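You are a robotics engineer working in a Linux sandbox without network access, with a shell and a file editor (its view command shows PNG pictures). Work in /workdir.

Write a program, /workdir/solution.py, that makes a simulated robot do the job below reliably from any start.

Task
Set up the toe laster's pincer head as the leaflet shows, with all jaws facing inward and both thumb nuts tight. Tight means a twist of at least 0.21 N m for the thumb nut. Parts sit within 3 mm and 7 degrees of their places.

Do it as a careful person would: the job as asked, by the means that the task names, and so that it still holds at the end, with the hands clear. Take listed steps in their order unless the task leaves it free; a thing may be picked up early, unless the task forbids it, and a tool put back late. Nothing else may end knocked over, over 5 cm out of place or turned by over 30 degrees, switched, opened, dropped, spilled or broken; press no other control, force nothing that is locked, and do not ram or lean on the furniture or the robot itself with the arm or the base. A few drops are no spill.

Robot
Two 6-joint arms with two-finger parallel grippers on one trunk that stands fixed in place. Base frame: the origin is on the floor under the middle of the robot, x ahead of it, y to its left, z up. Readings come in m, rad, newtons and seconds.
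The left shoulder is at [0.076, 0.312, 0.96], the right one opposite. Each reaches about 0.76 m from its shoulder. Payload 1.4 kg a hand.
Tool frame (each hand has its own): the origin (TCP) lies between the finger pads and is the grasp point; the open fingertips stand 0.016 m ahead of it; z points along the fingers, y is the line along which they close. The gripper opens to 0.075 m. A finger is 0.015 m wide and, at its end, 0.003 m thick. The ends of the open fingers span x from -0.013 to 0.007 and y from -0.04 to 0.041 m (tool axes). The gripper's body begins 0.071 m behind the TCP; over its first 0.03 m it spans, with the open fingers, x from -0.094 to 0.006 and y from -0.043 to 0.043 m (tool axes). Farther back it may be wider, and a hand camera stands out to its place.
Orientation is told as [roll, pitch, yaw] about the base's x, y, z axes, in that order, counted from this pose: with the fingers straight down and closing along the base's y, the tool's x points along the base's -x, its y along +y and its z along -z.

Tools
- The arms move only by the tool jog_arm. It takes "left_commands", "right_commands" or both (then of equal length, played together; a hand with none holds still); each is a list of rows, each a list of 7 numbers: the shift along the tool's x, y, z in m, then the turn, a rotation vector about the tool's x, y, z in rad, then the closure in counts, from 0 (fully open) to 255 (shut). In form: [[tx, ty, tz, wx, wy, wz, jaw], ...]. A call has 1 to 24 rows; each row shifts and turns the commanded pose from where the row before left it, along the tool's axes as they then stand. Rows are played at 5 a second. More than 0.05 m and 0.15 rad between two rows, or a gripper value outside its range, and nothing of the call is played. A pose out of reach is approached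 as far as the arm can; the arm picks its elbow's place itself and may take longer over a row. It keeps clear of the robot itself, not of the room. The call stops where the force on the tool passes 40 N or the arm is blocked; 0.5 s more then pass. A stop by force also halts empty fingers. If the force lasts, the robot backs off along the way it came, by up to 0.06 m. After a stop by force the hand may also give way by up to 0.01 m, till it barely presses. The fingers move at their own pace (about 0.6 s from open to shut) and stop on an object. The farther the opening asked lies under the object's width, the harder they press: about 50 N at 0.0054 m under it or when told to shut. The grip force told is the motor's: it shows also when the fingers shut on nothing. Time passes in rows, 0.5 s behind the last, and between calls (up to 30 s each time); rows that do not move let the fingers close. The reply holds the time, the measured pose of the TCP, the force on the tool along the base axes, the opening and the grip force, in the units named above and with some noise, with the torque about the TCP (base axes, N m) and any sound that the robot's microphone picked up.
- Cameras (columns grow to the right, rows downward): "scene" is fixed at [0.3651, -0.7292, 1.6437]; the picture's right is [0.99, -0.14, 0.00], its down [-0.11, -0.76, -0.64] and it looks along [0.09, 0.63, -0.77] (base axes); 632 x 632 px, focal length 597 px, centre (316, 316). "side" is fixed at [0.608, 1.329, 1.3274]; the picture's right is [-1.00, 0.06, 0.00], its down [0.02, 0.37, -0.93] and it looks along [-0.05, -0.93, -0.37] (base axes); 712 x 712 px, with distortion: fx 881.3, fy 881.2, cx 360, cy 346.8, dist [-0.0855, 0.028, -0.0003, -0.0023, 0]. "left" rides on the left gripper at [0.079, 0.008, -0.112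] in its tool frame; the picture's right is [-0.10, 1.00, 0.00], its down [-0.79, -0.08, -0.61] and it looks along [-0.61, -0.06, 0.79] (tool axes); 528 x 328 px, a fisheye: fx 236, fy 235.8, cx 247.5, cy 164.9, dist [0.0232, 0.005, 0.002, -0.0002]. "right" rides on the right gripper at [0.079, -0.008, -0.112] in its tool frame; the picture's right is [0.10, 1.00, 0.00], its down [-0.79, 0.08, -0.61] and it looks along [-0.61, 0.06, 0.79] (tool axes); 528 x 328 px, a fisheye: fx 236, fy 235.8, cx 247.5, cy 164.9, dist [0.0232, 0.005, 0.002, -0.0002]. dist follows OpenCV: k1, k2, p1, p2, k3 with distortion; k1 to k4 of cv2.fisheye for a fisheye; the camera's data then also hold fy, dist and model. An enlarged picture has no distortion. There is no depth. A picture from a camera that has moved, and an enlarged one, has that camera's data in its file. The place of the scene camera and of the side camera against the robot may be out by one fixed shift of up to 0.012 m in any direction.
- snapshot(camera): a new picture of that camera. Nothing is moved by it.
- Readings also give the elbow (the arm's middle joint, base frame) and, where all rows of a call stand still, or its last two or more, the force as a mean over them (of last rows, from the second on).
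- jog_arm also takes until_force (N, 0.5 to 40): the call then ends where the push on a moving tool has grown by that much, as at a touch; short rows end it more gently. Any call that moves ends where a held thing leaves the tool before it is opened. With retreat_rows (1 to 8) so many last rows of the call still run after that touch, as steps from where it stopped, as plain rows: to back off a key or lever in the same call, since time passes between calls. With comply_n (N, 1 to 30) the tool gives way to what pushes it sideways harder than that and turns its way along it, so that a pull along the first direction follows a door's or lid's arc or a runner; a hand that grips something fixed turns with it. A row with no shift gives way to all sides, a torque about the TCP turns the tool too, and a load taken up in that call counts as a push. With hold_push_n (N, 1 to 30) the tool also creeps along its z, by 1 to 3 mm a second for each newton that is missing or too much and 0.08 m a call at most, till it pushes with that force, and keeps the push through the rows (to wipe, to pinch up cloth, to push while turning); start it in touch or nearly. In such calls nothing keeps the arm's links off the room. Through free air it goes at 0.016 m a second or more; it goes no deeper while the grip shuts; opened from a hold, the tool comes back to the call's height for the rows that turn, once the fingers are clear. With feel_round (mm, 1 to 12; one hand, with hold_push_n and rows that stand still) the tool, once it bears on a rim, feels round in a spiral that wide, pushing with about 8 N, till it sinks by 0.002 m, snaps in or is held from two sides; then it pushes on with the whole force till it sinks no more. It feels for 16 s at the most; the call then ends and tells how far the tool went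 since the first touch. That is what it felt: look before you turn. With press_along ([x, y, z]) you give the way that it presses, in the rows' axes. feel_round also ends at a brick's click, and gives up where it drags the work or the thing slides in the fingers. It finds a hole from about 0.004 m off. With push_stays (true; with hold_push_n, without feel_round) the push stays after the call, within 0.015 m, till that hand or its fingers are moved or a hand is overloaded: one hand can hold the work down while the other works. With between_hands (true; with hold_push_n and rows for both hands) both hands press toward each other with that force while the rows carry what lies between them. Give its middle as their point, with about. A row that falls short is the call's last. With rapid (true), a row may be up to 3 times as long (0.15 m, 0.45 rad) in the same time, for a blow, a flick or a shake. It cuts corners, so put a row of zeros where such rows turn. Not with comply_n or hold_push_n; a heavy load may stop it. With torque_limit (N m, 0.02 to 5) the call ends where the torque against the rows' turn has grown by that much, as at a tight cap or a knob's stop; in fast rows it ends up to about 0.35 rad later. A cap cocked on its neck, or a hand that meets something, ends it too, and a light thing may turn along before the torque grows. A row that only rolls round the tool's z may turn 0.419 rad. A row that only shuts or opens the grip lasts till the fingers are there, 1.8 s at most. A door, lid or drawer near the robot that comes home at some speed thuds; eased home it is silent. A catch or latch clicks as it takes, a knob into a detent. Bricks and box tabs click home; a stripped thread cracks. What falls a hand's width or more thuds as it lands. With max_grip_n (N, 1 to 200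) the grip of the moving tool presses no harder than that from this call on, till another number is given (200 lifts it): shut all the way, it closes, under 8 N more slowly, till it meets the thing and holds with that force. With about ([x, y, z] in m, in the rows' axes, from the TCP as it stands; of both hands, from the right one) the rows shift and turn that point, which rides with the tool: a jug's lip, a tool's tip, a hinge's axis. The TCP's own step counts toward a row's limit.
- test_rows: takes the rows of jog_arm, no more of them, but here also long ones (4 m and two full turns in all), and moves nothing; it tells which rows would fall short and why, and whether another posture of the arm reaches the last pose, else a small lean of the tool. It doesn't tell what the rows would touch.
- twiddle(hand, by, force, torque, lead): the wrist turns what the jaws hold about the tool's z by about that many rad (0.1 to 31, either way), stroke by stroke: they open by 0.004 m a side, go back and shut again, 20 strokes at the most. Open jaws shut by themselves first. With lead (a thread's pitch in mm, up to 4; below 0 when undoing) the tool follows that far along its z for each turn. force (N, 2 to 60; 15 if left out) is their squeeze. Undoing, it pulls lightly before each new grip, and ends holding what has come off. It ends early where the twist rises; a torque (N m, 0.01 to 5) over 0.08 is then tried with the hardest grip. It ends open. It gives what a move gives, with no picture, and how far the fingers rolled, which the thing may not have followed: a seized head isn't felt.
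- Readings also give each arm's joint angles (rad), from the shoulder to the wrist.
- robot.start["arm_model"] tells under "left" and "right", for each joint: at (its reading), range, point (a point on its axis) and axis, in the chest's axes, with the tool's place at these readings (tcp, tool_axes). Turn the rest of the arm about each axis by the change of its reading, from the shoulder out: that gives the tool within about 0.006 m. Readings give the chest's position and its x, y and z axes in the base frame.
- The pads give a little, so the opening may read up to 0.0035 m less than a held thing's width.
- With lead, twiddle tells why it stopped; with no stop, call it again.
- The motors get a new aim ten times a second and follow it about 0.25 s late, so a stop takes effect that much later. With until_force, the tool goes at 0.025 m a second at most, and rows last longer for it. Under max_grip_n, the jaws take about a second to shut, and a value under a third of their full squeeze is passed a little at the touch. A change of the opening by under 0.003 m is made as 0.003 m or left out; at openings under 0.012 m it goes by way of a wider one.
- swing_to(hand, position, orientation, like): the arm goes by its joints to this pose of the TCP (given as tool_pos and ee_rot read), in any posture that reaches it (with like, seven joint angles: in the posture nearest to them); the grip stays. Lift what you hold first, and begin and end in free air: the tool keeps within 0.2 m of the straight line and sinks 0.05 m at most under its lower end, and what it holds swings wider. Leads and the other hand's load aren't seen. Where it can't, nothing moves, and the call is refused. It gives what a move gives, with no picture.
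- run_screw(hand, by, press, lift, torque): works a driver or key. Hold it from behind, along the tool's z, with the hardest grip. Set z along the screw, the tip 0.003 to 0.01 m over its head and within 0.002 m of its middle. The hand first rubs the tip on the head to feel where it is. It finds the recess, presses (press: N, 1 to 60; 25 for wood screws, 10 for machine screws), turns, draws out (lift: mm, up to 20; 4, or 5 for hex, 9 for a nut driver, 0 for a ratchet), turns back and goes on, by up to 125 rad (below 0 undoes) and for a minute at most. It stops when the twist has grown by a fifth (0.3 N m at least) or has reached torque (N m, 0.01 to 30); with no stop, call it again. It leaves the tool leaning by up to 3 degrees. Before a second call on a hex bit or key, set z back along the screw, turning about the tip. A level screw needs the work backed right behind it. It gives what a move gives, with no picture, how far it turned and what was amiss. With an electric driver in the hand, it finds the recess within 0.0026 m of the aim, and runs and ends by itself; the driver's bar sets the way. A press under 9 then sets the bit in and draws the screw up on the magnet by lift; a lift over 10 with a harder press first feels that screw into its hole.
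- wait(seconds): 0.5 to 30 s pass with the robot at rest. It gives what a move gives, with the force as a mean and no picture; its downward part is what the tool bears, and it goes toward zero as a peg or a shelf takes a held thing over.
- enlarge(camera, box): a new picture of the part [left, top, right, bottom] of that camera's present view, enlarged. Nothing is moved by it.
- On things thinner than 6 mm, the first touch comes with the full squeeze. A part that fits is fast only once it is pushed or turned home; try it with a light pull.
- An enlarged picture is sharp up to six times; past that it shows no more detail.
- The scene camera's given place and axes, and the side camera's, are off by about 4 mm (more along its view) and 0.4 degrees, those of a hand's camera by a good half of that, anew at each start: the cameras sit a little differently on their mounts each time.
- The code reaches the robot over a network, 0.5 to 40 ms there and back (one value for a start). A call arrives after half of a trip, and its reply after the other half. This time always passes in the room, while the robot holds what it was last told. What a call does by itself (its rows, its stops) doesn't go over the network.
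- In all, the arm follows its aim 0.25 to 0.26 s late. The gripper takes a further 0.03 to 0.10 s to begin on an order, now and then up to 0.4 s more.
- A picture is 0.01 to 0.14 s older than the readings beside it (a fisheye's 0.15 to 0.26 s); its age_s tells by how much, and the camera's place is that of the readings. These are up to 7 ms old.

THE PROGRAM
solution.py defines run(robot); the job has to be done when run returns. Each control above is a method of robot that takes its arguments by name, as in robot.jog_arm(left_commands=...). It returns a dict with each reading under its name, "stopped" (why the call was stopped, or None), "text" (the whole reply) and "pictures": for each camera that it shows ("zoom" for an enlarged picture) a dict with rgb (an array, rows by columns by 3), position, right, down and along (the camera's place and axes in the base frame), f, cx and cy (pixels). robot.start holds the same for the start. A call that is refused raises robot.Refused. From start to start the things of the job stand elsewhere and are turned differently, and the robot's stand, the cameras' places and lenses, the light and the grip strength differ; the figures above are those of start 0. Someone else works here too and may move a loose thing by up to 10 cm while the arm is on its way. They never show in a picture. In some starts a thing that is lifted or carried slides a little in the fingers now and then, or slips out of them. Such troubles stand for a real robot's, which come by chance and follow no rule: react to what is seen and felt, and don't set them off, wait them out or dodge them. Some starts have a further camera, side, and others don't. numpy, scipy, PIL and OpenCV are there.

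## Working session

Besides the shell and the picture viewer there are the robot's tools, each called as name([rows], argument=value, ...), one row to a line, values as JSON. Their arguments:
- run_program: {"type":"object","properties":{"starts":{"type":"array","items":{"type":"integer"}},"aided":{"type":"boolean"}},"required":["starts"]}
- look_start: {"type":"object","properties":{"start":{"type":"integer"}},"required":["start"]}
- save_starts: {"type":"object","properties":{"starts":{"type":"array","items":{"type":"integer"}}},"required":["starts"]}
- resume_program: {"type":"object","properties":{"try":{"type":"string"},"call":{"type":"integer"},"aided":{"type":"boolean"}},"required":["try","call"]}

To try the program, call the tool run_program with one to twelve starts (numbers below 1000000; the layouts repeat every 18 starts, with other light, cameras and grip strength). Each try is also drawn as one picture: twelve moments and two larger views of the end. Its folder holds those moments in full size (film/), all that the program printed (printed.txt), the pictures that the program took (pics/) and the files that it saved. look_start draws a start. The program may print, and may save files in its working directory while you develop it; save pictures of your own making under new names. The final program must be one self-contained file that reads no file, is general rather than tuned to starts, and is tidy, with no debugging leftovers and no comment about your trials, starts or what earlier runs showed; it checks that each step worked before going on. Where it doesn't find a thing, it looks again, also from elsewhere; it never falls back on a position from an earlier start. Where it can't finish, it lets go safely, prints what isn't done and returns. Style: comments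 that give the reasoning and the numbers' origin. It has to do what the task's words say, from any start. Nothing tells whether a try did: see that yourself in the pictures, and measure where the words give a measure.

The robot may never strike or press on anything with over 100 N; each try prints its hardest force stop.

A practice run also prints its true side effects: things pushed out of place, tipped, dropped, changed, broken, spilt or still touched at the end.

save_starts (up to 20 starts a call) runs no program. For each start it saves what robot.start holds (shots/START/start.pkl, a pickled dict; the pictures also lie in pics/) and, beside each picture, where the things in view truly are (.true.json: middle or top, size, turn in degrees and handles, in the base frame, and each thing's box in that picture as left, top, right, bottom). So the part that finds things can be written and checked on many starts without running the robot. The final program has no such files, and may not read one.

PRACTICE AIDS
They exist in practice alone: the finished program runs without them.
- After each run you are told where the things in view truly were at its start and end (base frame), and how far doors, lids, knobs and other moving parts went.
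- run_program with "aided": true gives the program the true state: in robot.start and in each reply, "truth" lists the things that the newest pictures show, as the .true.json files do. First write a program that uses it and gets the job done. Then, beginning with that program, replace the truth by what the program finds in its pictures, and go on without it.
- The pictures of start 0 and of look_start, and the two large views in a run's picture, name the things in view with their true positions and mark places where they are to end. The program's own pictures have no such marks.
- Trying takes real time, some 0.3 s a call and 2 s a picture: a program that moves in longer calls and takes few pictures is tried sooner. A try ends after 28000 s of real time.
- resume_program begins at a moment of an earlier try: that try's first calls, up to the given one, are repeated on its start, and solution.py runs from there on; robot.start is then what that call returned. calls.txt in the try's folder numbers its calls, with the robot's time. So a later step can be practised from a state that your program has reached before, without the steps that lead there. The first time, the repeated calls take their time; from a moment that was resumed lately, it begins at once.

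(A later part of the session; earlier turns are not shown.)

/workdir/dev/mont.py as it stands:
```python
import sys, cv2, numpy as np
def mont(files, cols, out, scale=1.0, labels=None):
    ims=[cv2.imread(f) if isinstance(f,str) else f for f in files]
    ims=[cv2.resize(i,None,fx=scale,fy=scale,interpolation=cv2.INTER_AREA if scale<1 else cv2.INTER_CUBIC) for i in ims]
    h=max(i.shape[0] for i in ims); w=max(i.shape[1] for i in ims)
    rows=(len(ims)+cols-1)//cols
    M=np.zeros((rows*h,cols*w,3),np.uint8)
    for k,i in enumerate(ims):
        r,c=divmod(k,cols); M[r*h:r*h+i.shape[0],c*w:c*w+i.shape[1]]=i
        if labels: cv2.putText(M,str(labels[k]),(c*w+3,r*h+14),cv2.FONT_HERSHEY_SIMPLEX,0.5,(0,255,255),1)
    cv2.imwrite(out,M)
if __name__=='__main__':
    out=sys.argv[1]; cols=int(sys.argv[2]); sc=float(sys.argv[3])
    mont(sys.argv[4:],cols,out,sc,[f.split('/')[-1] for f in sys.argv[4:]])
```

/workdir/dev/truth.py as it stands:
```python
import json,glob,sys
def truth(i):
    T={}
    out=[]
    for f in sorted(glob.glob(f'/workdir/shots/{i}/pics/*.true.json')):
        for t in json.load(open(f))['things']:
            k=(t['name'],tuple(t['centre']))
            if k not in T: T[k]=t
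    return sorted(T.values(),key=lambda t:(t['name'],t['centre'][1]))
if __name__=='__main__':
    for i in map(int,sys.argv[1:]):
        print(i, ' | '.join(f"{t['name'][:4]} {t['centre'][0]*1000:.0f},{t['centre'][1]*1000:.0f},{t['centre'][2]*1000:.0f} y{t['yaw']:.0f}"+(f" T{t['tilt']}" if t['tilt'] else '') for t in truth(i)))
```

```bash
cd /workdir; cat src/d_arm.py; cat dev/harness.py
```

```text
# ================================================================ the arms
# Link lengths and joint ranges are those of robot.start["arm_model"]. The left arm's first and last
# two joints count the other way round.

MIRROR = {'left': -1, 'right': 1}
LOW = np.array([-2.583, -1.536, 0.035, -1.536, 0.035, -2.059])
HIGH = np.array([3.019, 2.059, 3.054, 1.536, 3.107, 2.059])
DOWN = np.diag([-1.0, 1, -1])       # the tool's axes at roll, pitch and yaw zero
FLANGE = frame(DOWN, (-0.044, 0, -0.1663))
AXES = [2, 1, 1, 1, 0, 2]
LINKS = np.array([[0, 0, 0], [0.02, 0, 0], [0, 0, 0.264], [0.245, 0, 0.06], [0, 0, -0.074], [0, 0, 0]])
ZERO = np.array([0, 0, 1, 1, 1, 0]) * np.pi / 2
# Rough masses (kg) and their places on the links: they only shape the sag, whose size is measured.
MASSES = [(0, (0, 0, 0)), (1.0, (0, 0, 0.15)), (0.8, (0.12, 0, 0.05)), (0.45, (0.04, 0, -0.06)),
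          (0.35, (0, 0, -0.03)), (0.6, (0, 0, -0.075))]
STRETCH = np.array([0, -0.5, 1, -0.5, 0, 0])    # the joints' shares in drawing the wrist toward the shoulder
STIFFNESS = np.array([80, 80, 80, 10, 10, 10])  # N m per rad: from how far a load draws the motors off their aims
OPEN = 0.075
TIP = 0.016 * EZ


def senses(side):
    return np.array([MIRROR[side], 1, 1, 1, -MIRROR[side], -MIRROR[side]])


def shoulder(side):
    return np.array([0.06, -0.3 * MIRROR[side], 0.96])


def links(side, q):
    """The frames of the six links, for one set of joint angles or a stack of them."""
    angle = (np.asarray(q) - ZERO) * senses(side)
    T, frames = frame(None, shoulder(side)), []
    for j, axis in enumerate(AXES):
        a, b = (axis + 1) % 3, (axis + 2) % 3
        step = np.tile(frame(None, LINKS[j]), angle.shape[:-1] + (1, 1))
        step[..., a, a] = step[..., b, b] = np.cos(angle[..., j])
        step[..., b, a] = np.sin(angle[..., j])
        step[..., a, b] = -step[..., b, a]
        T = T @ step
        frames.append(T)
    return frames


def tool_at(side, q):
    return links(side, q)[5] @ FLANGE


def joints_for(side, T):
    """The joint angles for a tool pose or a stack of them, elbow up; NaN where it is out of reach."""
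    R = T[..., :3, :3]
    wrist = T[..., :3, 3] - R @ np.array([0.044, 0, 0.1663]) - shoulder(side)
    swing = np.arctan2(wrist[..., 1], wrist[..., 0])
    c, s = np.cos(swing)[..., None], np.sin(swing)[..., None]
    M = R @ DOWN
    row0, row1 = c * M[..., 0, :] + s * M[..., 1, :], c * M[..., 1, :] - s * M[..., 0, :]
    pitch, lean = np.arctan2(row0[..., 2], M[..., 2, 2]), -np.arcsin(row1[..., 2].clip(-1, 1))
    out = norm(wrist[..., :2]) - 0.02 + 0.074 * np.sin(pitch)
    up = wrist[..., 2] + 0.074 * np.cos(pitch)
    upper, fore, crank = 0.264, np.hypot(0.245, 0.06), np.arctan2(0.06, 0.245)
    cos = (out ** 2 + up ** 2 - upper ** 2 - fore ** 2) / (2 * upper * fore)
    bend = np.arccos(np.where(np.abs(cos) <= 1, cos, np.nan))
    lift = np.arctan2(out, up) - np.arctan2(fore * np.sin(bend), upper + fore * np.cos(bend))
    angle = np.stack([swing, lift, bend + crank - np.pi / 2, pitch - lift - bend - crank + np.pi / 2, lean,
                      np.arctan2(row1[..., 0], row1[..., 1])], -1)
    return angle * senses(side) + ZERO


def joint_axes(side, frames):
    return [sense * T[..., :3, axis] for sense, T, axis in zip(senses(side), frames, AXES)]


def jacobian(side, q, point):
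    frames = links(side, q)
    p = apply(frames[5] @ FLANGE, point)
    return np.array([np.r_[np.cross(a, p - T[:3, 3]), a] for a, T in zip(joint_axes(side, frames), frames)]).T


def gravity_torques(side, q):
    frames = links(side, q)
    moment, mass, torques = 0, 0, []
    for T, axis, (m, at) in list(zip(frames, joint_axes(side, frames), MASSES))[::-1]:
        moment, mass = moment + m * (T @ np.r_[at, 1])[..., :3], mass + m
        arm = moment - mass * T[..., :3, 3]
        torques.append(9.81 * (arm[..., 0] * axis[..., 1] - arm[..., 1] * axis[..., 0]))
    return np.stack(torques[::-1], -1)


class Arm:
    """One arm. Callers speak of where the tool truly is; this class knows how far the readings are out.

    errors, six of each: the joints' offsets, their sag per N m, their gear play, the nudge of the camera
    on its mount, and that of the whole arm on the trunk. USUAL and SPREAD say what to expect of them."""

    USUAL = np.r_[np.zeros(6), 0, 0.05, 0.15, 0.2, 0.2, 0, 0.13, 0.02, 0, 0.02, 0.04, 0.03, np.zeros(10), -0.6, 0] * DEG
    SPREAD = np.r_[np.full(6, 3 * DEG), np.array([1, 5, 10, 20, 40, 1, 4, 3, 1, 3, 4, 4]) / 100 * DEG,
                   np.full(3, 2.5 * MM), np.full(3, 0.3 * DEG), np.full(3, 15 * MM), np.array([0.5, 0.6, 0.01]) * DEG]

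    def __init__(self, robot, side):
        self.robot, self.side = robot, side
        self.errors = self.USUAL.copy()
        self.drift = np.zeros(6)        # the way each joint last went, -1 to 1: the side its play lies on
        self.q = None
        self.note(robot.start)
        self.aim = self.q.copy()        # the joint angles of the commanded pose
        self.doubt = np.inf             # how many calls have added to the commanded pose since it was set
        self.jaw = 0
        self.load = self.grip = self.held_width = None      # the thing in the hand, its pose in the tool frame
        self.thrust = np.zeros(3)                           # the force that the empty fingertips are to exert
        self.trying, self.failures = None, []               # tool poses: the one now tried, and those that failed
        self.bench_colour, self.bench_samples = None, []
        # How far friction leaves each joint behind its aim, going down and going up; learnt on the way.
        self.lag = np.array([[4, 17, 5, 8, 9, 7], [4, 11, 5, 8, 9, 7]]) * 0.001
        self.lens = robot.start['pictures'][side]
        self.mount = inv(tool_at(side, self.q)) @ told_pose(self.lens)

    # ---- where it is

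    def note(self, reply):
        q = np.delete(np.array(reply[self.side + '_joint angles'], float), 2)    # the third reading is a dummy
        if self.q is not None:
            self.drift = np.clip(self.drift + (q - self.q) / 0.0025, -1, 1)
        self.q, self.reply = q, reply
        self.width = reply[self.side + '_gripper_width']
        return reply

    def bent(self, q, drift):
        """What has to be added to the readings q to get the true joint angles."""
        e = self.errors
        return e[:6] + e[6:12] * gravity_torques(self.side, q) - e[12:18] * drift

    @property
    def joints(self):
        return self.q + self.bent(self.q, self.drift)

    @property
    def base(self):
        return nudged(np.eye(4), self.errors[24:], shoulder(self.side))

    def links(self, joints):
        base = self.base
        return [base @ T for T in links(self.side, joints)]

    def tool_at(self, joints):
        return self.base @ tool_at(self.side, joints)

    def joints_for(self, T):
        return joints_for(self.side, inv(self.base) @ T)

    @property
    def tool(self):
        return self.tool_at(self.joints)

    def camera_on_tool(self):
        return nudged(self.mount, self.errors[18:24])

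    def slack(self, joints):
        """How far (rad) a posture is from the nearest joint stop or from a straight elbow; < 0 if beyond."""
        q = joints - self.errors[:6]
        room = np.minimum(np.minimum(q - LOW, HIGH - q).min(-1), np.minimum(q, joints)[..., 2] - 0.42)
        return np.nan_to_num(room, nan=-1)

    def solve(self, T, slack=0.03):
        joints = self.joints_for(T)
        return joints if np.all(self.slack(joints) > slack) else None

    # ---- looking

    def look(self, point, radius):
        """An enlarged picture of what lies within `radius` of the point, or None if that is out of view."""
        camera, lens = self.tool @ self.camera_on_tool(), self.lens
        c = apply(inv(camera), point)
        if c[2] < 0.3 * norm(c):
            return None
        off_axis = np.arccos(c[2] / norm(c))
        u, v = [lens['cx'], lens['cy']] + lens['f'] * off_axis * (1 + lens['dist'][0] * off_axis ** 2) * unit(c[:2])
        box = box_around(u, v, lens['f'] * np.arctan(radius / norm(c)), lens)
        if box is None:
            return None
        view = View(self.robot.enlarge(camera=self.side, box=box)['pictures']['zoom'], camera)
        view.camera = self
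        return view

    def whole(self):
        return self.look(apply(self.tool @ self.mount, 0.3 * EZ), 0.45)

    def hand(self, T):
        """The hand as (solid, pose) pairs."""
        return [(FINGERS[s], shifted(T, s * self.width / 2 * T[:3, 1])) for s in (1, -1)] + [(PALM, T)]

    def body(self, joints):
        frames, T = self.links(joints), self.tool_at(joints)
        return self.hand(T) + [(HAND_CAMERA, T), (WRIST, frames[4]), (FOREARM, frames[2]), (UPPER_ARM, frames[1])]

    def still_holds(self):
        return self.width > 0.5 * self.held_width

    # ---- moving

    def send(self, rows, **options):
        """False if the call was stopped. A row that the robot shortens, to keep clear of itself, stops
        nothing, but leaves the commanded pose short as well."""
        for k in range(0, len(rows), 24):
            reply = self.note(self.robot.jog_arm(**{self.side + '_commands': rows[k:k + 24]}, **options))
            self.doubt += 1
            if reply['stopped'] or 'out of reach' in reply['text']:
                self.aim, self.doubt = self.q.copy(), np.inf
                return False
        return True

    def play(self, aims, rest=1, **options):
        """Commands these joint angles one a row, and then `rest` rows for the arm to come to rest."""
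        rows, T = [], tool_at(self.side, self.aim)
        for aim in np.clip(aims, LOW + 0.003, HIGH - 0.003):
            whole = gap(tool_at(self.side, aim), T)
            # A row may be 0.05 m and 0.15 rad long.
            n = int(max(norm(whole[:3]) / 0.045, norm(whole[3:]) / 0.135)) + 1
            for following in tool_at(self.side, np.linspace(self.aim, aim, n + 1)[1:]):
                rows.append([*map(float, gap(inv(T) @ following, np.eye(4))), self.jaw])
                T = following
            self.aim = aim
        return self.send(rows + [[0] * 6 + [self.jaw]] * rest, **options)

    def set_aim(self, aim):
        """Commands joint angles close to the present ones outright. Rows only add to the commanded pose,
        which strays by some tenths of a mm with each call and is changed by a stop; a swing sets it anew.
        Near a joint's stop the robot might pick another posture for a swing, so there it has to be a row."""
        T = tool_at(self.side, aim)
        turn = Rotation.from_matrix(T[:3, :3] @ DOWN).as_euler('xyz')
        try:
            if min((aim - LOW).min(), (HIGH - aim).min()) > 0.02:
                stopped = self.note(self.robot.swing_to(hand=self.side, position=T[:3, 3].tolist(), orientation=turn.tolist(),
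                                                        like=np.insert(aim, 2, 0).tolist()))['stopped']
                self.aim, self.doubt = (self.q.copy(), np.inf) if stopped else (aim, 0)
                return not stopped
        except self.robot.Refused:
            pass
        return self.play([aim], rest=0)

    def follow(self, path, pace=0.03, rest=1, **options):
        """Goes through these true postures at up to `pace` m a row, easing in and out. Each joint's aim
        runs ahead by its lag, so that friction does not bend the path."""
        if self.doubt > 5:
            self.set_aim(self.aim)
        path = np.vstack([self.joints, path])
        path = np.vstack([path[:1]] + [np.linspace(a, b, 6)[1:] for a, b in zip(path, path[1:])])
        tips = tool_at(self.side, path)[:, :3, 3]
        rows = np.r_[0, np.cumsum(np.maximum(norm(np.diff(tips, axis=0)) / pace, norm(np.diff(path, axis=0)) / (4.5 * pace)))]
        n = int(rows[-1] + min(rows[-1], 2)) + 1
        speed = np.minimum(np.minimum(np.arange(n) + 1, n - np.arange(n)), 3)
        at = np.r_[0, np.cumsum(speed)] / speed.sum() * rows[-1]
        path = np.stack([np.interp(at, rows, column) for column in path.T], -1)
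        aims, lead, drift = [], self.lead(), self.drift
        for before, joints in zip(path, path[1:]):
            step = joints - before
            lead, drift = np.clip(lead + 8 * step, -self.lag[0], self.lag[1]), np.clip(drift + step / 0.0015, -1, 1)
            aims.append(joints - self.bent(joints - self.errors[:6], drift) + self.brace(joints) + lead)
        start = self.q
        done = self.play(aims, rest, **options)
        way = np.sign(path[-1] - path[max(-4, -len(path))])
        self.learn_lag(way * (way * (self.q - start) > 0.02) * done)
        return done

    def brace(self, joints):
        """How far the motors have to aim ahead to bear a load or to push; they know only the arm's own weight."""
        kind = self.load and self.load.kind
        point, force = (apply(self.grip, kind.centre), kind.weight * EZ) if kind else (TIP, self.thrust)
        return force @ jacobian(self.side, joints, point)[:3] / STIFFNESS

    def bear(self, thrust):
        """Stays where it is, but leaves its load's weight to what is below, and exerts this force instead."""
        unbraced = self.aim - self.brace(self.joints)
        self.load, self.thrust = None, thrust
        return self.set_aim(unbraced + self.brace(self.joints))

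    def lead(self):
        """How far friction has the motors' aims ahead of the joints. The robot meets a pose only to some 0.6 mm, anew
        for each command; the straighter the elbow, the more that is in angle. An elbow that is farther
        from its aim than friction explains is mostly that, and not to be made up for."""
        lead, scatter = self.aim - self.q - self.brace(self.joints), 0.6 * MM / (0.13 * np.sin(max(self.q[2] - 0.24, 0.1)))
        beyond = lead[2] - np.clip(lead[2], -self.lag[0, 2], self.lag[1, 2])
        return lead - STRETCH * beyond * scatter ** 2 / (scatter ** 2 + 0.004 ** 2)

    def learn_lag(self, way):
        lead = self.lead()
        for j in np.flatnonzero(way):
            behind = way[j] * lead[j]
            if -0.01 < behind < 0.03:
                k = int(way[j] > 0)
                self.lag[k, j] = max(0.001, 0.75 * self.lag[k, j] + 0.25 * behind)

    def line(self, goal, pace=0.012, **options):
        """Goes straight to the pose; False if that is out of reach or the arm was stopped."""
        T = self.tool
        whole = gap(goal, T)
        n = int(max(norm(whole[:3]) / 0.008, norm(whole[3:]) / 0.05)) + 1
        path = self.solve(np.array([nudged(T, whole * (k + 1) / n) for k in range(n)]), -0.01)
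        return path is not None and self.follow(path, pace, **options)

    def inch(self, miss, point, care=(1, 1, 1)):
        """One small step to take out the miss (a nudge at that point of the tool). Each joint that has to
        break loose lands some 2 mrad off, so only those that do more good than that are moved.
        care: the weight of a mm along x, y and z; a degree counts as a mm and a half."""
        W = np.r_[np.divide(care, MM), np.full(3, 1.5 / DEG)]
        J, miss = W[:, None] * jacobian(self.side, self.joints, point), W * miss
        best = (np.inf, None)
        for choice in range(1, 64):
            free = (choice >> np.arange(6)) % 2 == 1
            step = np.zeros(6)
            step[free] = np.linalg.solve(J[:, free].T @ J[:, free] + np.eye(free.sum()) / 0.05 ** 2, J[:, free].T @ miss)
            cost = norm(J @ step - miss) ** 2 + (J[:, free] ** 2).sum() * 0.0015 ** 2
            if cost < best[0]:
                best = (cost, step)
        step, way = best[1], np.sign(best[1])
        lead, lag = self.lead(), np.where(way > 0, self.lag[1], self.lag[0])
        play = self.errors[12:18] * (way - self.drift) * (way != 0)
        lead = np.where(way != 0, way * np.maximum(0.8 * lag, way * lead), np.clip(lead, -0.3 * self.lag[0], 0.3 * self.lag[1]))
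        return self.set_aim(self.q + step + play + lead + self.brace(self.joints))

    def settle(self, goal, point=(0, 0, 0), within=0.7, care=(1, 1, 0.4), tries=8):
        """Inches on till that point of the tool is within so many mm of where the goal has it."""
        for _ in range(tries):
            miss = gap(goal, self.tool, point)
            if norm(miss[:3] * care) < within * MM and norm(miss[3:]) < max(within, 0.7) * DEG:
                return True
            if not self.inch(miss, point, care):
                break
        return False

    def sink(self, goal, point):
        """Inches straight down, 3 mm at a time, till that point of the tool is at the goal or sticks."""
        stalls = 0
        while True:
            miss = gap(goal, self.tool, point)
            left, miss[2] = -miss[2], max(miss[2], -3 * MM)
            if left < 1 * MM or stalls == 3 or not self.inch(miss, point):
                return
            stalls = stalls + 1 if left + gap(goal, self.tool, point)[2] < -0.25 * miss[2] else 0

    def rest(self):
        self.note(self.robot.wait(seconds=0.5))

    def open_to(self, width, **options):
        self.jaw = int(np.clip(round(255 * (1 - width / OPEN)), 0, 255))
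        return self.send([[0] * 6 + [self.jaw]] * 2, **options)


class Gauge:
    """Works out the head's place and both arms' errors from how the hand cameras have seen the head."""

    def __init__(self, arms, head):
        self.arms, self.head = arms, head
        self.guess = np.r_[head[:2, 3], heading(head)]
        self.sightings = []

    def add(self, arm, view, fit):
        # The fit's own scatter, plus what the error model and the shapes leave over.
        weight = np.linalg.inv(np.linalg.inv(fit.weight + leeway(50, 20)) + np.linalg.inv(leeway(0.6, 0.1)))
        self.sightings.append((arm, arm.q, arm.drift, inv(view.pose) @ fit.pose, weight))
        for _ in range(4):
            self.improve()

    def improve(self):
        """One Gauss-Newton step on the head's x, y and heading and on the arms' errors."""
        def turning(lever):
            return np.block([[np.eye(3), np.cross(lever, np.eye(3))], [np.zeros((3, 3)), np.eye(3)]])

        x = np.concatenate([self.head[:2, 3], [heading(self.head)]] + [arm.errors for arm in self.arms])
        # The fixed camera that first showed the head may be 12 mm and 0.4 degrees out.
        weights = np.r_[8 * MM, 8 * MM, 0.5 * DEG, Arm.SPREAD, Arm.SPREAD] ** -2
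        H, b = np.diag(weights), weights * (np.r_[self.guess, Arm.USUAL, Arm.USUAL] - x)
        for arm, q, drift, seen, weight in self.sightings:
            joints = q + arm.bent(q, drift)
            tool, camera = arm.tool_at(joints), arm.camera_on_tool()
            point = apply(camera @ seen, HEAD.solid.middle)
            by_joint, J = jacobian(arm.side, joints, point), np.zeros((6, len(x)))
            first = 3 + len(arm.errors) * self.arms.index(arm)
            J[:, first:first + len(arm.errors)] = np.c_[
                by_joint, by_joint * gravity_torques(arm.side, q), -by_joint * drift,
                np.kron(np.eye(2), tool[:3, :3]) @ turning(point - camera[:3, 3]),
                turning(apply(tool, point) - shoulder(arm.side))]
            J[[0, 1, 5], [0, 1, 2]] = -1
            miss = gap(self.head, tool @ camera @ seen, HEAD.solid.middle)
            weight = weight / np.sqrt(1 + miss @ weight @ miss / 20)    # a wild sighting counts for less
            H += J.T @ weight @ J
            b += J.T @ weight @ miss
        x += np.linalg.solve(H, b)
        self.head = frame(rot_z(x[2]), (x[0], x[1], BENCH))
        for arm, errors in zip(self.arms, x[3:].reshape(2, -1)):
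            arm.errors = errors
from util import *
import traceback,builtins
LOG=None
def P(*a,**k): builtins.print(*a,file=LOG,flush=True)
def f(v,n=1): return '['+' '.join(('%.'+str(n)+'f')%x for x in v)+']'
def g6(x): return f(np.r_[x[:3]/MM,x[3:]/DEG])
def pos(T): return f(T[:3,3]/MM,0)+'y%.0f'%(heading(T)/DEG)+('' if T[2,2]>.998 else 'T%.0f'%np.degrees(np.arccos(T[2,2].clip(-1,1))))
class Counting:
    def __init__(s,r): s.r=r;s.n=0;s.start=r.start;s.Refused=r.Refused;s.t=0
    def __getattr__(s,name):
        fn=getattr(s.r,name)
        def call(**k):
            s.n+=1;x=fn(**k);s.t=x.get('time',s.t)
            if x.get('stopped'): P('      STOP#%d'%s.n,name,x['stopped'][:150])
            for key in x:
                if 'out of reach' in key: P('      SHORT#%d'%s.n,key[:5],str(x[key])[:150])
            if 'sound' in x.get('text','').lower() or 'hear' in x.get('text','').lower(): P('      SOUND#%d'%s.n,[l for l in x['text'].split('\n') if 'sound' in l.lower() or 'hear' in l.lower()])
            return x
        return call
class Tracer:
    """dev-only wrappers: log and draw what the job does"""
    def __init__(s,job):
        s.job=job;s.n=0;s.t0=time.time();w=job.world;r=job.robot;s.last=None
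        def wrap(obj,name,after=None,before=None):
            o=getattr(obj,name)
            def fn(*a,**k):
                c=before(*a,**k) if before else None
                x=o(*a,**k)
                if after: after(x,c,*a,**k)
                return x
            setattr(obj,name,fn)
        s.wrap=wrap
        def judged(fit,c,view,kind,_,screens): fit.view,fit.screens=view,screens;s.fits.append(fit)
        s.fits=[];wrap(w,'judge',judged)
        def stamp(): return '#%d t%.0f r%.0f'%(r.n,r.t,time.time()-s.t0)
        def head(fit,c,view,shift,turn):
            if shift<5: s.last=(view,fit);P('    head m%.2f'%fit.match,fit.points,g6(gap(fit.pose,w.head.pose,HEAD.solid.middle)))
        wrap(w,'sight_head',head)
        def nearby(x,c,a):
            view,fit=s.last;img=draw(view,HEAD.solid,x,screens=w.screens(view,w.head))
            if a.load: draw(view,a.load.kind.solid,a.tool@a.grip,img,(0,0,255),screens=w.screens(view,a.load))
            P('     ',s.save(img))
        wrap(job,'head_nearby',nearby)
        def sight(fit,c,cam,thing,*a,**k):
            if cam in job.arms or fit.score<.4: P('    sight',thing.kind.name,s.show(fit),g6(gap(fit.pose,thing.pose,thing.kind.solid.middle)))
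        wrap(w,'sight',sight)
        def load(x,g,arm):
            fits=[q for q in s.fits if np.allclose(q.pose,arm.tool@arm.grip,atol=1e-6)] or s.fits[:1]
            P('    load',s.show(fits[0]) if fits else '',g6(gap(arm.grip,g)),'w%.1f'%(arm.width/MM))
        wrap(job,'sight_load',load,lambda arm:(s.fits.clear(),arm.grip)[1])
        def scanned(x,before,view):
            new=[t for t in w.things if t not in before];img=draw(view,HEAD.solid,w.head.pose)
            for t in w.things[1:]: draw(view,t.kind.solid,t.pose,img,(0,255,0) if t in new else (255,0,0),screens=w.screens(view,t))
            P('  scan',getattr(view.camera,'name',None) or view.camera.side,s.save(img),stamp(),'missing',[k.name for k in w.missing()])
            for t in new:
                fits=[q for q in s.fits if q.pose is t.pose];P('    +',t.kind.name,pos(t.pose),s.show(fits[0]) if fits and (view.camera in job.arms or fits[0].score<.5) else '')
        wrap(w,'scan',scanned,lambda view:(s.fits.clear(),list(w.things))[1])
        def ways(m,c,things,seat,*a,**k):
            if m is None: return P('  NO WAY',seat.kind.name,stamp())
            tl=lambda T:np.degrees(np.arccos(-(T@m.grip)[2,2]))
            P('  way',m.thing.kind.name,m.arm.side,'held' if m.arm.load else pos(m.start),'cost %.1f tilt %.0f>%.0f'%(m.cost,tl(m.start),tl(m.end)),'w%.0f'%(m.width/MM),'seat' if m.last else 'stop '+pos(m.end),stamp())
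        wrap(job,'ways',ways)
        wrap(job,'push',None,lambda m:P('  PUSH',m.thing.kind.name,m.arm.side,pos(m.thing.pose),'->',pos(m.end),'cost %.1f'%m.cost,'tool',pos(m.start),stamp()))
        wrap(job,'shed',None,lambda arm:P('  SHED',stamp()))
        o_ins=job.inspect
        def inspect(thing,seat,*a,**k):
            s.fits.clear()
            try: o_ins(thing,seat,*a,**k)
            finally:
                b=max(s.fits,key=lambda q:q.score,default=None)
                if b: P('   inspect',thing.kind.name,s.show(b),g6(gap(b.pose,w.head.pose@seat.pose,thing.kind.solid.middle)),stamp())
        job.inspect=inspect
        wrap(job,'gauge_arm',lambda x,c,arm:P('gauged',arm.side,x,pos(w.head.pose),f(arm.errors[24:27]/MM,0),f(arm.errors[:6]/DEG),stamp()))
        wrap(job,'rock',None,lambda *a:P('  ROCK',stamp()))
        wrap(job,'find_fixtures',lambda x,c:P('fixtures',pos(w.head.pose),pos(w.leaflet.pose),[h[0] for h in job.homes.values()],stamp()))
        wrap(job,'fill',None,lambda seat:P('FILL',seat.kind.name,stamp()))
        wrap(job,'prove_tight',lambda x,c,arm,*a:P('   prove',x,stamp()))
        for arm in job.arms: s.trace_arm(arm)
    def trace_arm(s,arm):
        for name in ('line','settle','sink'):
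            def after(r,c,goal,*a,name=name,**k):
                pt=arm.grip[:3,3] if arm.load else (0,0,0)
                P('     ',name,int(bool(r)),g6(gap(goal,arm.tool,pt)),'F',f(arm.reply[arm.side+'_force'],0))
            s.wrap(arm,name,after)
        def played(r,c,aims,rest=1,**k):
            if sys._getframe(2).f_code.co_name=='twist' or 'torque_limit' in k: P('       tz %.2f'%arm.reply[arm.side+'_torque'][2],len(aims),'w%.1f'%(arm.width/MM))
        s.wrap(arm,'play',played)
    def save(s,img):
        s.n+=1;cv2.imwrite('v%03d.jpg'%s.n,img);return 'v%03d'%s.n
    def show(s,fit):
        if not hasattr(fit,'view'): return 'nofit'
        return s.save(draw(fit.view,fit.kind.solid,fit.pose,screens=fit.screens))+' s%.2f m%.2f f%.2f n%d'%(fit.score,fit.match,fit.fill,fit.points)
def traced(robot):
    global LOG
    LOG=open('o.txt','w');core.print=P
    job=Job(Counting(robot));Tracer(job);return job
def main(robot,prepare=None):
    job=traced(robot)
    try:
        if prepare: prepare(job)
        job.run()
    except Exception: P(traceback.format_exc())
    P('END #%d t%.0f'%(job.robot.n,job.robot.t))
```

```bash
cd /workdir; ls runs | tail -12; d=$(ls -d runs/*start203); grep -n -B14 -A12 'STOP' $d/o.txt | cut -c1-150 | grep -v 'torque grew' | head -60; cat dev/util.py | head -70
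```

```text
042_start4
043_start118
044_start118
044_start119
045_start199
045_start200
046_start125
046_start201
046_start203
046_start204
046_start206
046_start207
181-      line 1 [0.8 -1.7 2.8 -0.5 -0.3 -0.0] F [0 -1 -1]
182-    head m0.83 886 [-0.3 0.8 0.7 0.1 0.1 0.0]
183-   inspect side pincer v058 s0.62 m0.84 f0.40 n274 [0.3 -0.0 0.4 -0.4 0.1 -0.6] #298 t424 r561
184-FILL side pincer #298 t424 r561
185-  way side pincer left [238 319 746]y-175 cost 3.3 tilt 0>0 w16 stop [224 -8 740]y-160 #298 t424 r566
186-      SHORT#300 left  row 15 (row 15: the arm would meet the robot's body; short by 0.006 m and 0.0 rad)
187-Setback: the left arm was held up.
188-  way side pincer left [238 319 746]y-175 cost 4.3 tilt 30>30 w16 stop [224 -68 740]y-160 #312 t441 r594
189-    sight side pincer v059 s0.78 m0.83 f0.88 n233 [-0.7 -0.1 0.8 -0.4 0.2 0.1]
190-      line 1 [-0.6 -0.4 0.4 -0.1 0.2 0.2] F [-0 1 0]
191-      settle 1 [1.1 0.0 0.2 0.1 -0.4 -0.1] F [0 1 0]
192-      line 1 [-1.9 -0.3 1.5 -0.1 0.5 -0.1] F [-0 -0 -2]
193-    load v060 s0.67 m0.73 f0.75 n174 [-1.1 -1.0 -0.8 0.4 -0.2 0.1] w16.0
194-  way side pincer left held cost 3.6 tilt 31>31 w16 stop [224 -68 740]y-160 #321 t461 r614
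195:      STOP#322 jog_arm stopped in row 13 (left hand): the held thing left the tool; the commanded pose is now the measured one
196-      SOUND#322 ['heard: thud']
197-Setback: the left arm was held up.
198-  scan right v061 #339 t480 r645 missing []
199-    + side pincer [256 -71 748]y-143T82 v062 s0.76 m0.79 f0.60 n309
200-  way side pincer right [256 -71 748]y-143T82 cost 8.5 tilt 8>8 w16 stop [380 -487 749]y90T82 #339 t480 r649
201-    sight side pincer v063 s0.59 m0.78 f0.39 n444 [0.9 0.4 -0.5 0.3 -0.5 0.1]
202-      line 1 [-0.3 -0.5 -0.8 0.1 0.0 0.2] F [0 -0 1]
203-      settle 1 [-0.4 -0.5 0.2 0.2 -0.0 0.1] F [-0 0 1]
204-      line 1 [0.5 0.4 1.5 0.2 -0.1 0.0] F [-1 0 -2]
205-    load v064 s0.64 m0.69 f0.96 n207 [-0.9 0.2 -0.2 0.0 0.3 -0.2] w16.0
206-  way side pincer right held cost 7.6 tilt 7>8 w16 stop [380 -487 749]y90T82 #348 t497 r665
207-    load v065 s0.72 m0.77 f0.74 n225 [0.3 -0.1 -0.7 0.3 -0.3 -0.0] w16.0
--
218-    load v067 s0.80 m0.84 f0.95 n327 [0.6 -0.6 0.3 0.3 -0.0 -0.5] w16.0
219-  way side pincer right held cost 3.7 tilt 36>50 w16 stop [397 -273 740]y45 #367 t532 r707
220-    load v068 s0.68 m0.70 f0.62 n412 [-0.5 -0.0 1.4 0.1 -1.5 -0.3] w16.0
221-      line 1 [1.8 -0.8 1.3 -0.3 -0.3 -0.1] F [0 -0 -0]
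222-      settle 1 [1.0 0.6 0.4 0.0 -0.2 0.2] F [0 -0 -1]
223-      line 1 [-2.4 1.3 -2.1 0.3 0.6 0.2] F [0 -0 1]
224-      line 1 [-1.5 -0.8 -1.8 0.2 0.4 0.0] F [1 0 -1]
225-  way side pincer right [398 -275 740]y45 cost 0.0 tilt 0>0 w16 seat #376 t547 r733
226-    sight side pincer v069 s0.73 m0.75 f0.87 n454 [-0.2 -0.9 0.3 0.6 -0.1 -0.1]
227-      line 1 [-1.3 -0.7 -0.5 -0.3 0.1 0.0] F [0 0 0]
228-      settle 1 [-0.2 0.1 0.1 0.0 -0.3 0.0] F [1 1 0]
229-      line 1 [1.4 0.2 2.1 0.1 -0.4 0.0] F [-0 1 -2]
230-    load v070 s0.60 m0.65 f0.59 n217 [8.8 1.3 7.5 -1.1 17.0 0.1] w15.2
231-  way side pincer right held cost 0.1 tilt 17>17 w16 seat #384 t560 r747
232:      STOP#385 jog_arm stopped in row 13 (right hand): the force on the tool passed its limit at 40 N (the readings are from after the stop); the 
233-Setback: the right arm was held up.
234-    load v071 s0.53 m0.63 f0.49 n258 [1.2 -0.2 0.4 0.3 1.6 0.1] w15.2
235-  way side pincer right held cost 2.4 tilt 18>18 w16 seat #387 t566 r758
236-    load v072 s0.49 m0.57 f0.52 n262 [-0.0 0.3 0.2 -0.3 0.1 0.3] w15.2
237-    head m0.81 950 [0.1 1.1 0.1 0.1 -0.1 0.1]
238-      v073
239-      line 1 [0.6 -0.1 -10.0 0.1 -0.5 -0.0] F [-1 -1 11]
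240-      settle 0 [-7.3 -8.2 -8.9 -1.8 1.0 0.3] F [-2 -2 19]
241-    load v074 s0.40 m0.46 f0.54 n169 [-46.4 -0.2 -0.2 -0.6 -48.1 0.5] w15.2
242-    head m0.79 1056 [0.9 -1.5 -0.8 -0.4 -0.3 0.0]
243-      v075
244-      line 0 [-13.9 -53.9 -27.7 -49.7 8.7 -1.1] F [-2 -2 19]
--
563-       tz 0.08 22 w28.9
564-      settle 1 [-0.0 0.6 -0.8 -0.1 0.0 0.2] F [-0 -1 -1]
565-       tz 0.05 22 w28.1
566-      settle 1 [0.1 0.1 -1.5 -0.2 -0.1 0.1] F [-1 0 1]
import sys,pickle,json,glob,time,os
sys.path.insert(0,'/workdir/dev')
import core
from core import *
from mont import mont
np.set_printoptions(precision=3,suppress=True,linewidth=170)
def draw(v,S,T,img=None,col=(0,255,0),z=1,screens=(),gamma=0.75):
    if img is None: img=cv2.resize((255*(v.rgb[...,::-1]/255.)**gamma).astype(np.uint8),None,fx=z,fy=z,interpolation=cv2.INTER_CUBIC)
    P,uv,n,_=v.edge_points(S,T,screens)
    for p in (uv+0.5)*z-0.5: cv2.circle(img,tuple(int(round(x*16)) for x in p),12,col,-1,cv2.LINE_AA,4)
    return img
def loadcam(f):
    c=json.load(open(f+'.json'));c['rgb']=cv2.imread(f+'.png')[...,::-1].copy();return c
def start(i): return pickle.load(open(f'/workdir/shots/{i}/start.pkl','rb'))
from truth import truth
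def truth_pose(t):
    c=np.array(t['centre']);c[2]=t['foot_top_z'][0];T=frame(rot_z(t['yaw']*DEG),c);name=t['name']
    if name=='pincer holder': return T@level(0,0,0,-90)
    if 'pincer' in name: return T@level(0,0,0,-90)@level(-4.8,0,0)
    if name=='leaflet': return T@level(0,0,0,90)@level(-96.5,0,0)
    if name=='insole pad': return T@level(0,0,0,90)@level(-4,0,0)
    if name=='wiper plate':
        if t['tilt']: return T@level(0,0,0,-90)@level(-68,-42,0)@frame(np.diag([1.,-1,-1]),(0,0,0.01))
        return T@level(0,0,0,90)@level(-68,42,0)
    return T@level(0,0,0,90)
KINDS={k.name:k for k in (TOE,CORNER,SIDE,PAD,GUIDE,PLATE,NUT,LEAFLET,HOLDER,HEAD)}
def things_from(tr):
    out=[]
    for t in tr:
        T=truth_pose(t);name=t['name']
        k=KINDS[name]
        if 'pincer' in name and name!='pincer holder' and t['tilt']>20:
            T=level(0,0,0,t['yaw'])@k.rests[3];T=shifted(T,np.r_[t['centre'][:2],BENCH])
        out.append(Thing(k,T))
    return out
def layout_truth(i):
    T={}
    for s in (i%18,i%18+18,i%18+36):
        for t in truth(s): T[(t['name'],round(t['centre'][0],2),round(t['centre'][1],2))]=t
    out=[]
    for t in T.values():
        if not any(o['name']==t['name'] and norm(np.subtract(o['centre'],t['centre']))<0.02 for o in out): out.append(t)
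    return out
class FakeRobot:
    def __init__(s,i): s.start=start(i)
def pic_of(run,n):
    g=lambda f:cv2.resize(cv2.imread(f,0),(24,24),interpolation=cv2.INTER_AREA).astype(float).ravel()
    a=g(f'/workdir/runs/{run}/v{n:03d}.jpg')
    return loadcam(max(glob.glob(f'/workdir/runs/{run}/pics/*zoom.png'),key=lambda f:np.corrcoef(a,g(f))[0,1])[:-4])
```

```bash
cd /workdir; cat runs/04[3-6]*/o.txt 2>/dev/null | grep '^    load v' | awk '{s=substr($3,2); b=int(s*20)/20; h[b]++} END{for(k in h) print k,h[k]}' | sort -n; cat dev/t13.py
```

```text
0.25 1
0.3 2
0.35 7
0.4 7
0.45 8
0.5 10
0.55 29
0.6 87
0.65 102
0.7 116
0.75 164
0.8 76
0.85 26
0.9 1
from util import *
r=FakeRobot(5);job=Job(r);w=job.world;arm=w.arms[1]
pic=pic_of('046_start203',70);view=View(pic);view.camera=arm
hand=json.load(open(glob.glob('../runs/046_start203/pics/000_right.json')[0]))
tool=view.pose@inv(arm.mount);arm.width=0.0152
arm.bench_colour=np.median(np.log(view.soft[:60].reshape(-1,3)+8),0)
w.screens=lambda view,but=None:arm.hand(tool)
g=[inv(T) for T,d in zip(SIDE.grips.poses,SIDE.grips.dislikes) if d==0 and T[2,2]<-0.999];g=min(g,key=lambda G:G[0,0]);print(g[:3,3]/MM)
T=tool@g;middle=apply(T,SIDE.solid.middle);prior=leeway([2.5,2,2.5],[2,4,2],tool[:3,:3],tool[:3,3]-middle);rows=[]
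ims=[cv2.resize(view.rgb[...,::-1],None,fx=1,fy=1)]
for x,z in ((0,0),(0,12),(5,15)):
    ims.append(draw(view,SIDE.solid,tool@shifted(g,np.array([x,0,z])*MM),screens=arm.hand(tool)))
cv2.imwrite('../view/m.jpg',np.hstack([cv2.resize(i,(330,330)) for i in ims]));print(view.size)
for swing in (-12,-6,0,6,12,18):
    slides=[tool@nudged(g,np.array([x*MM,0,z*MM,0,swing*DEG,0]),0.008*EZ) for x in range(-10,11,5) for z in range(-10,26,5)]
    for keep in (1,3):
        fit=w.spot(view,SIDE,slides,1.5,None,prior,keep=keep);d=gap(inv(tool)@fit.pose,g);print(swing,keep,round(fit.score,2),round(fit.match,2),fit.points,(d[:3]/MM).round(1),(d[3:]/DEG).round(1))
```

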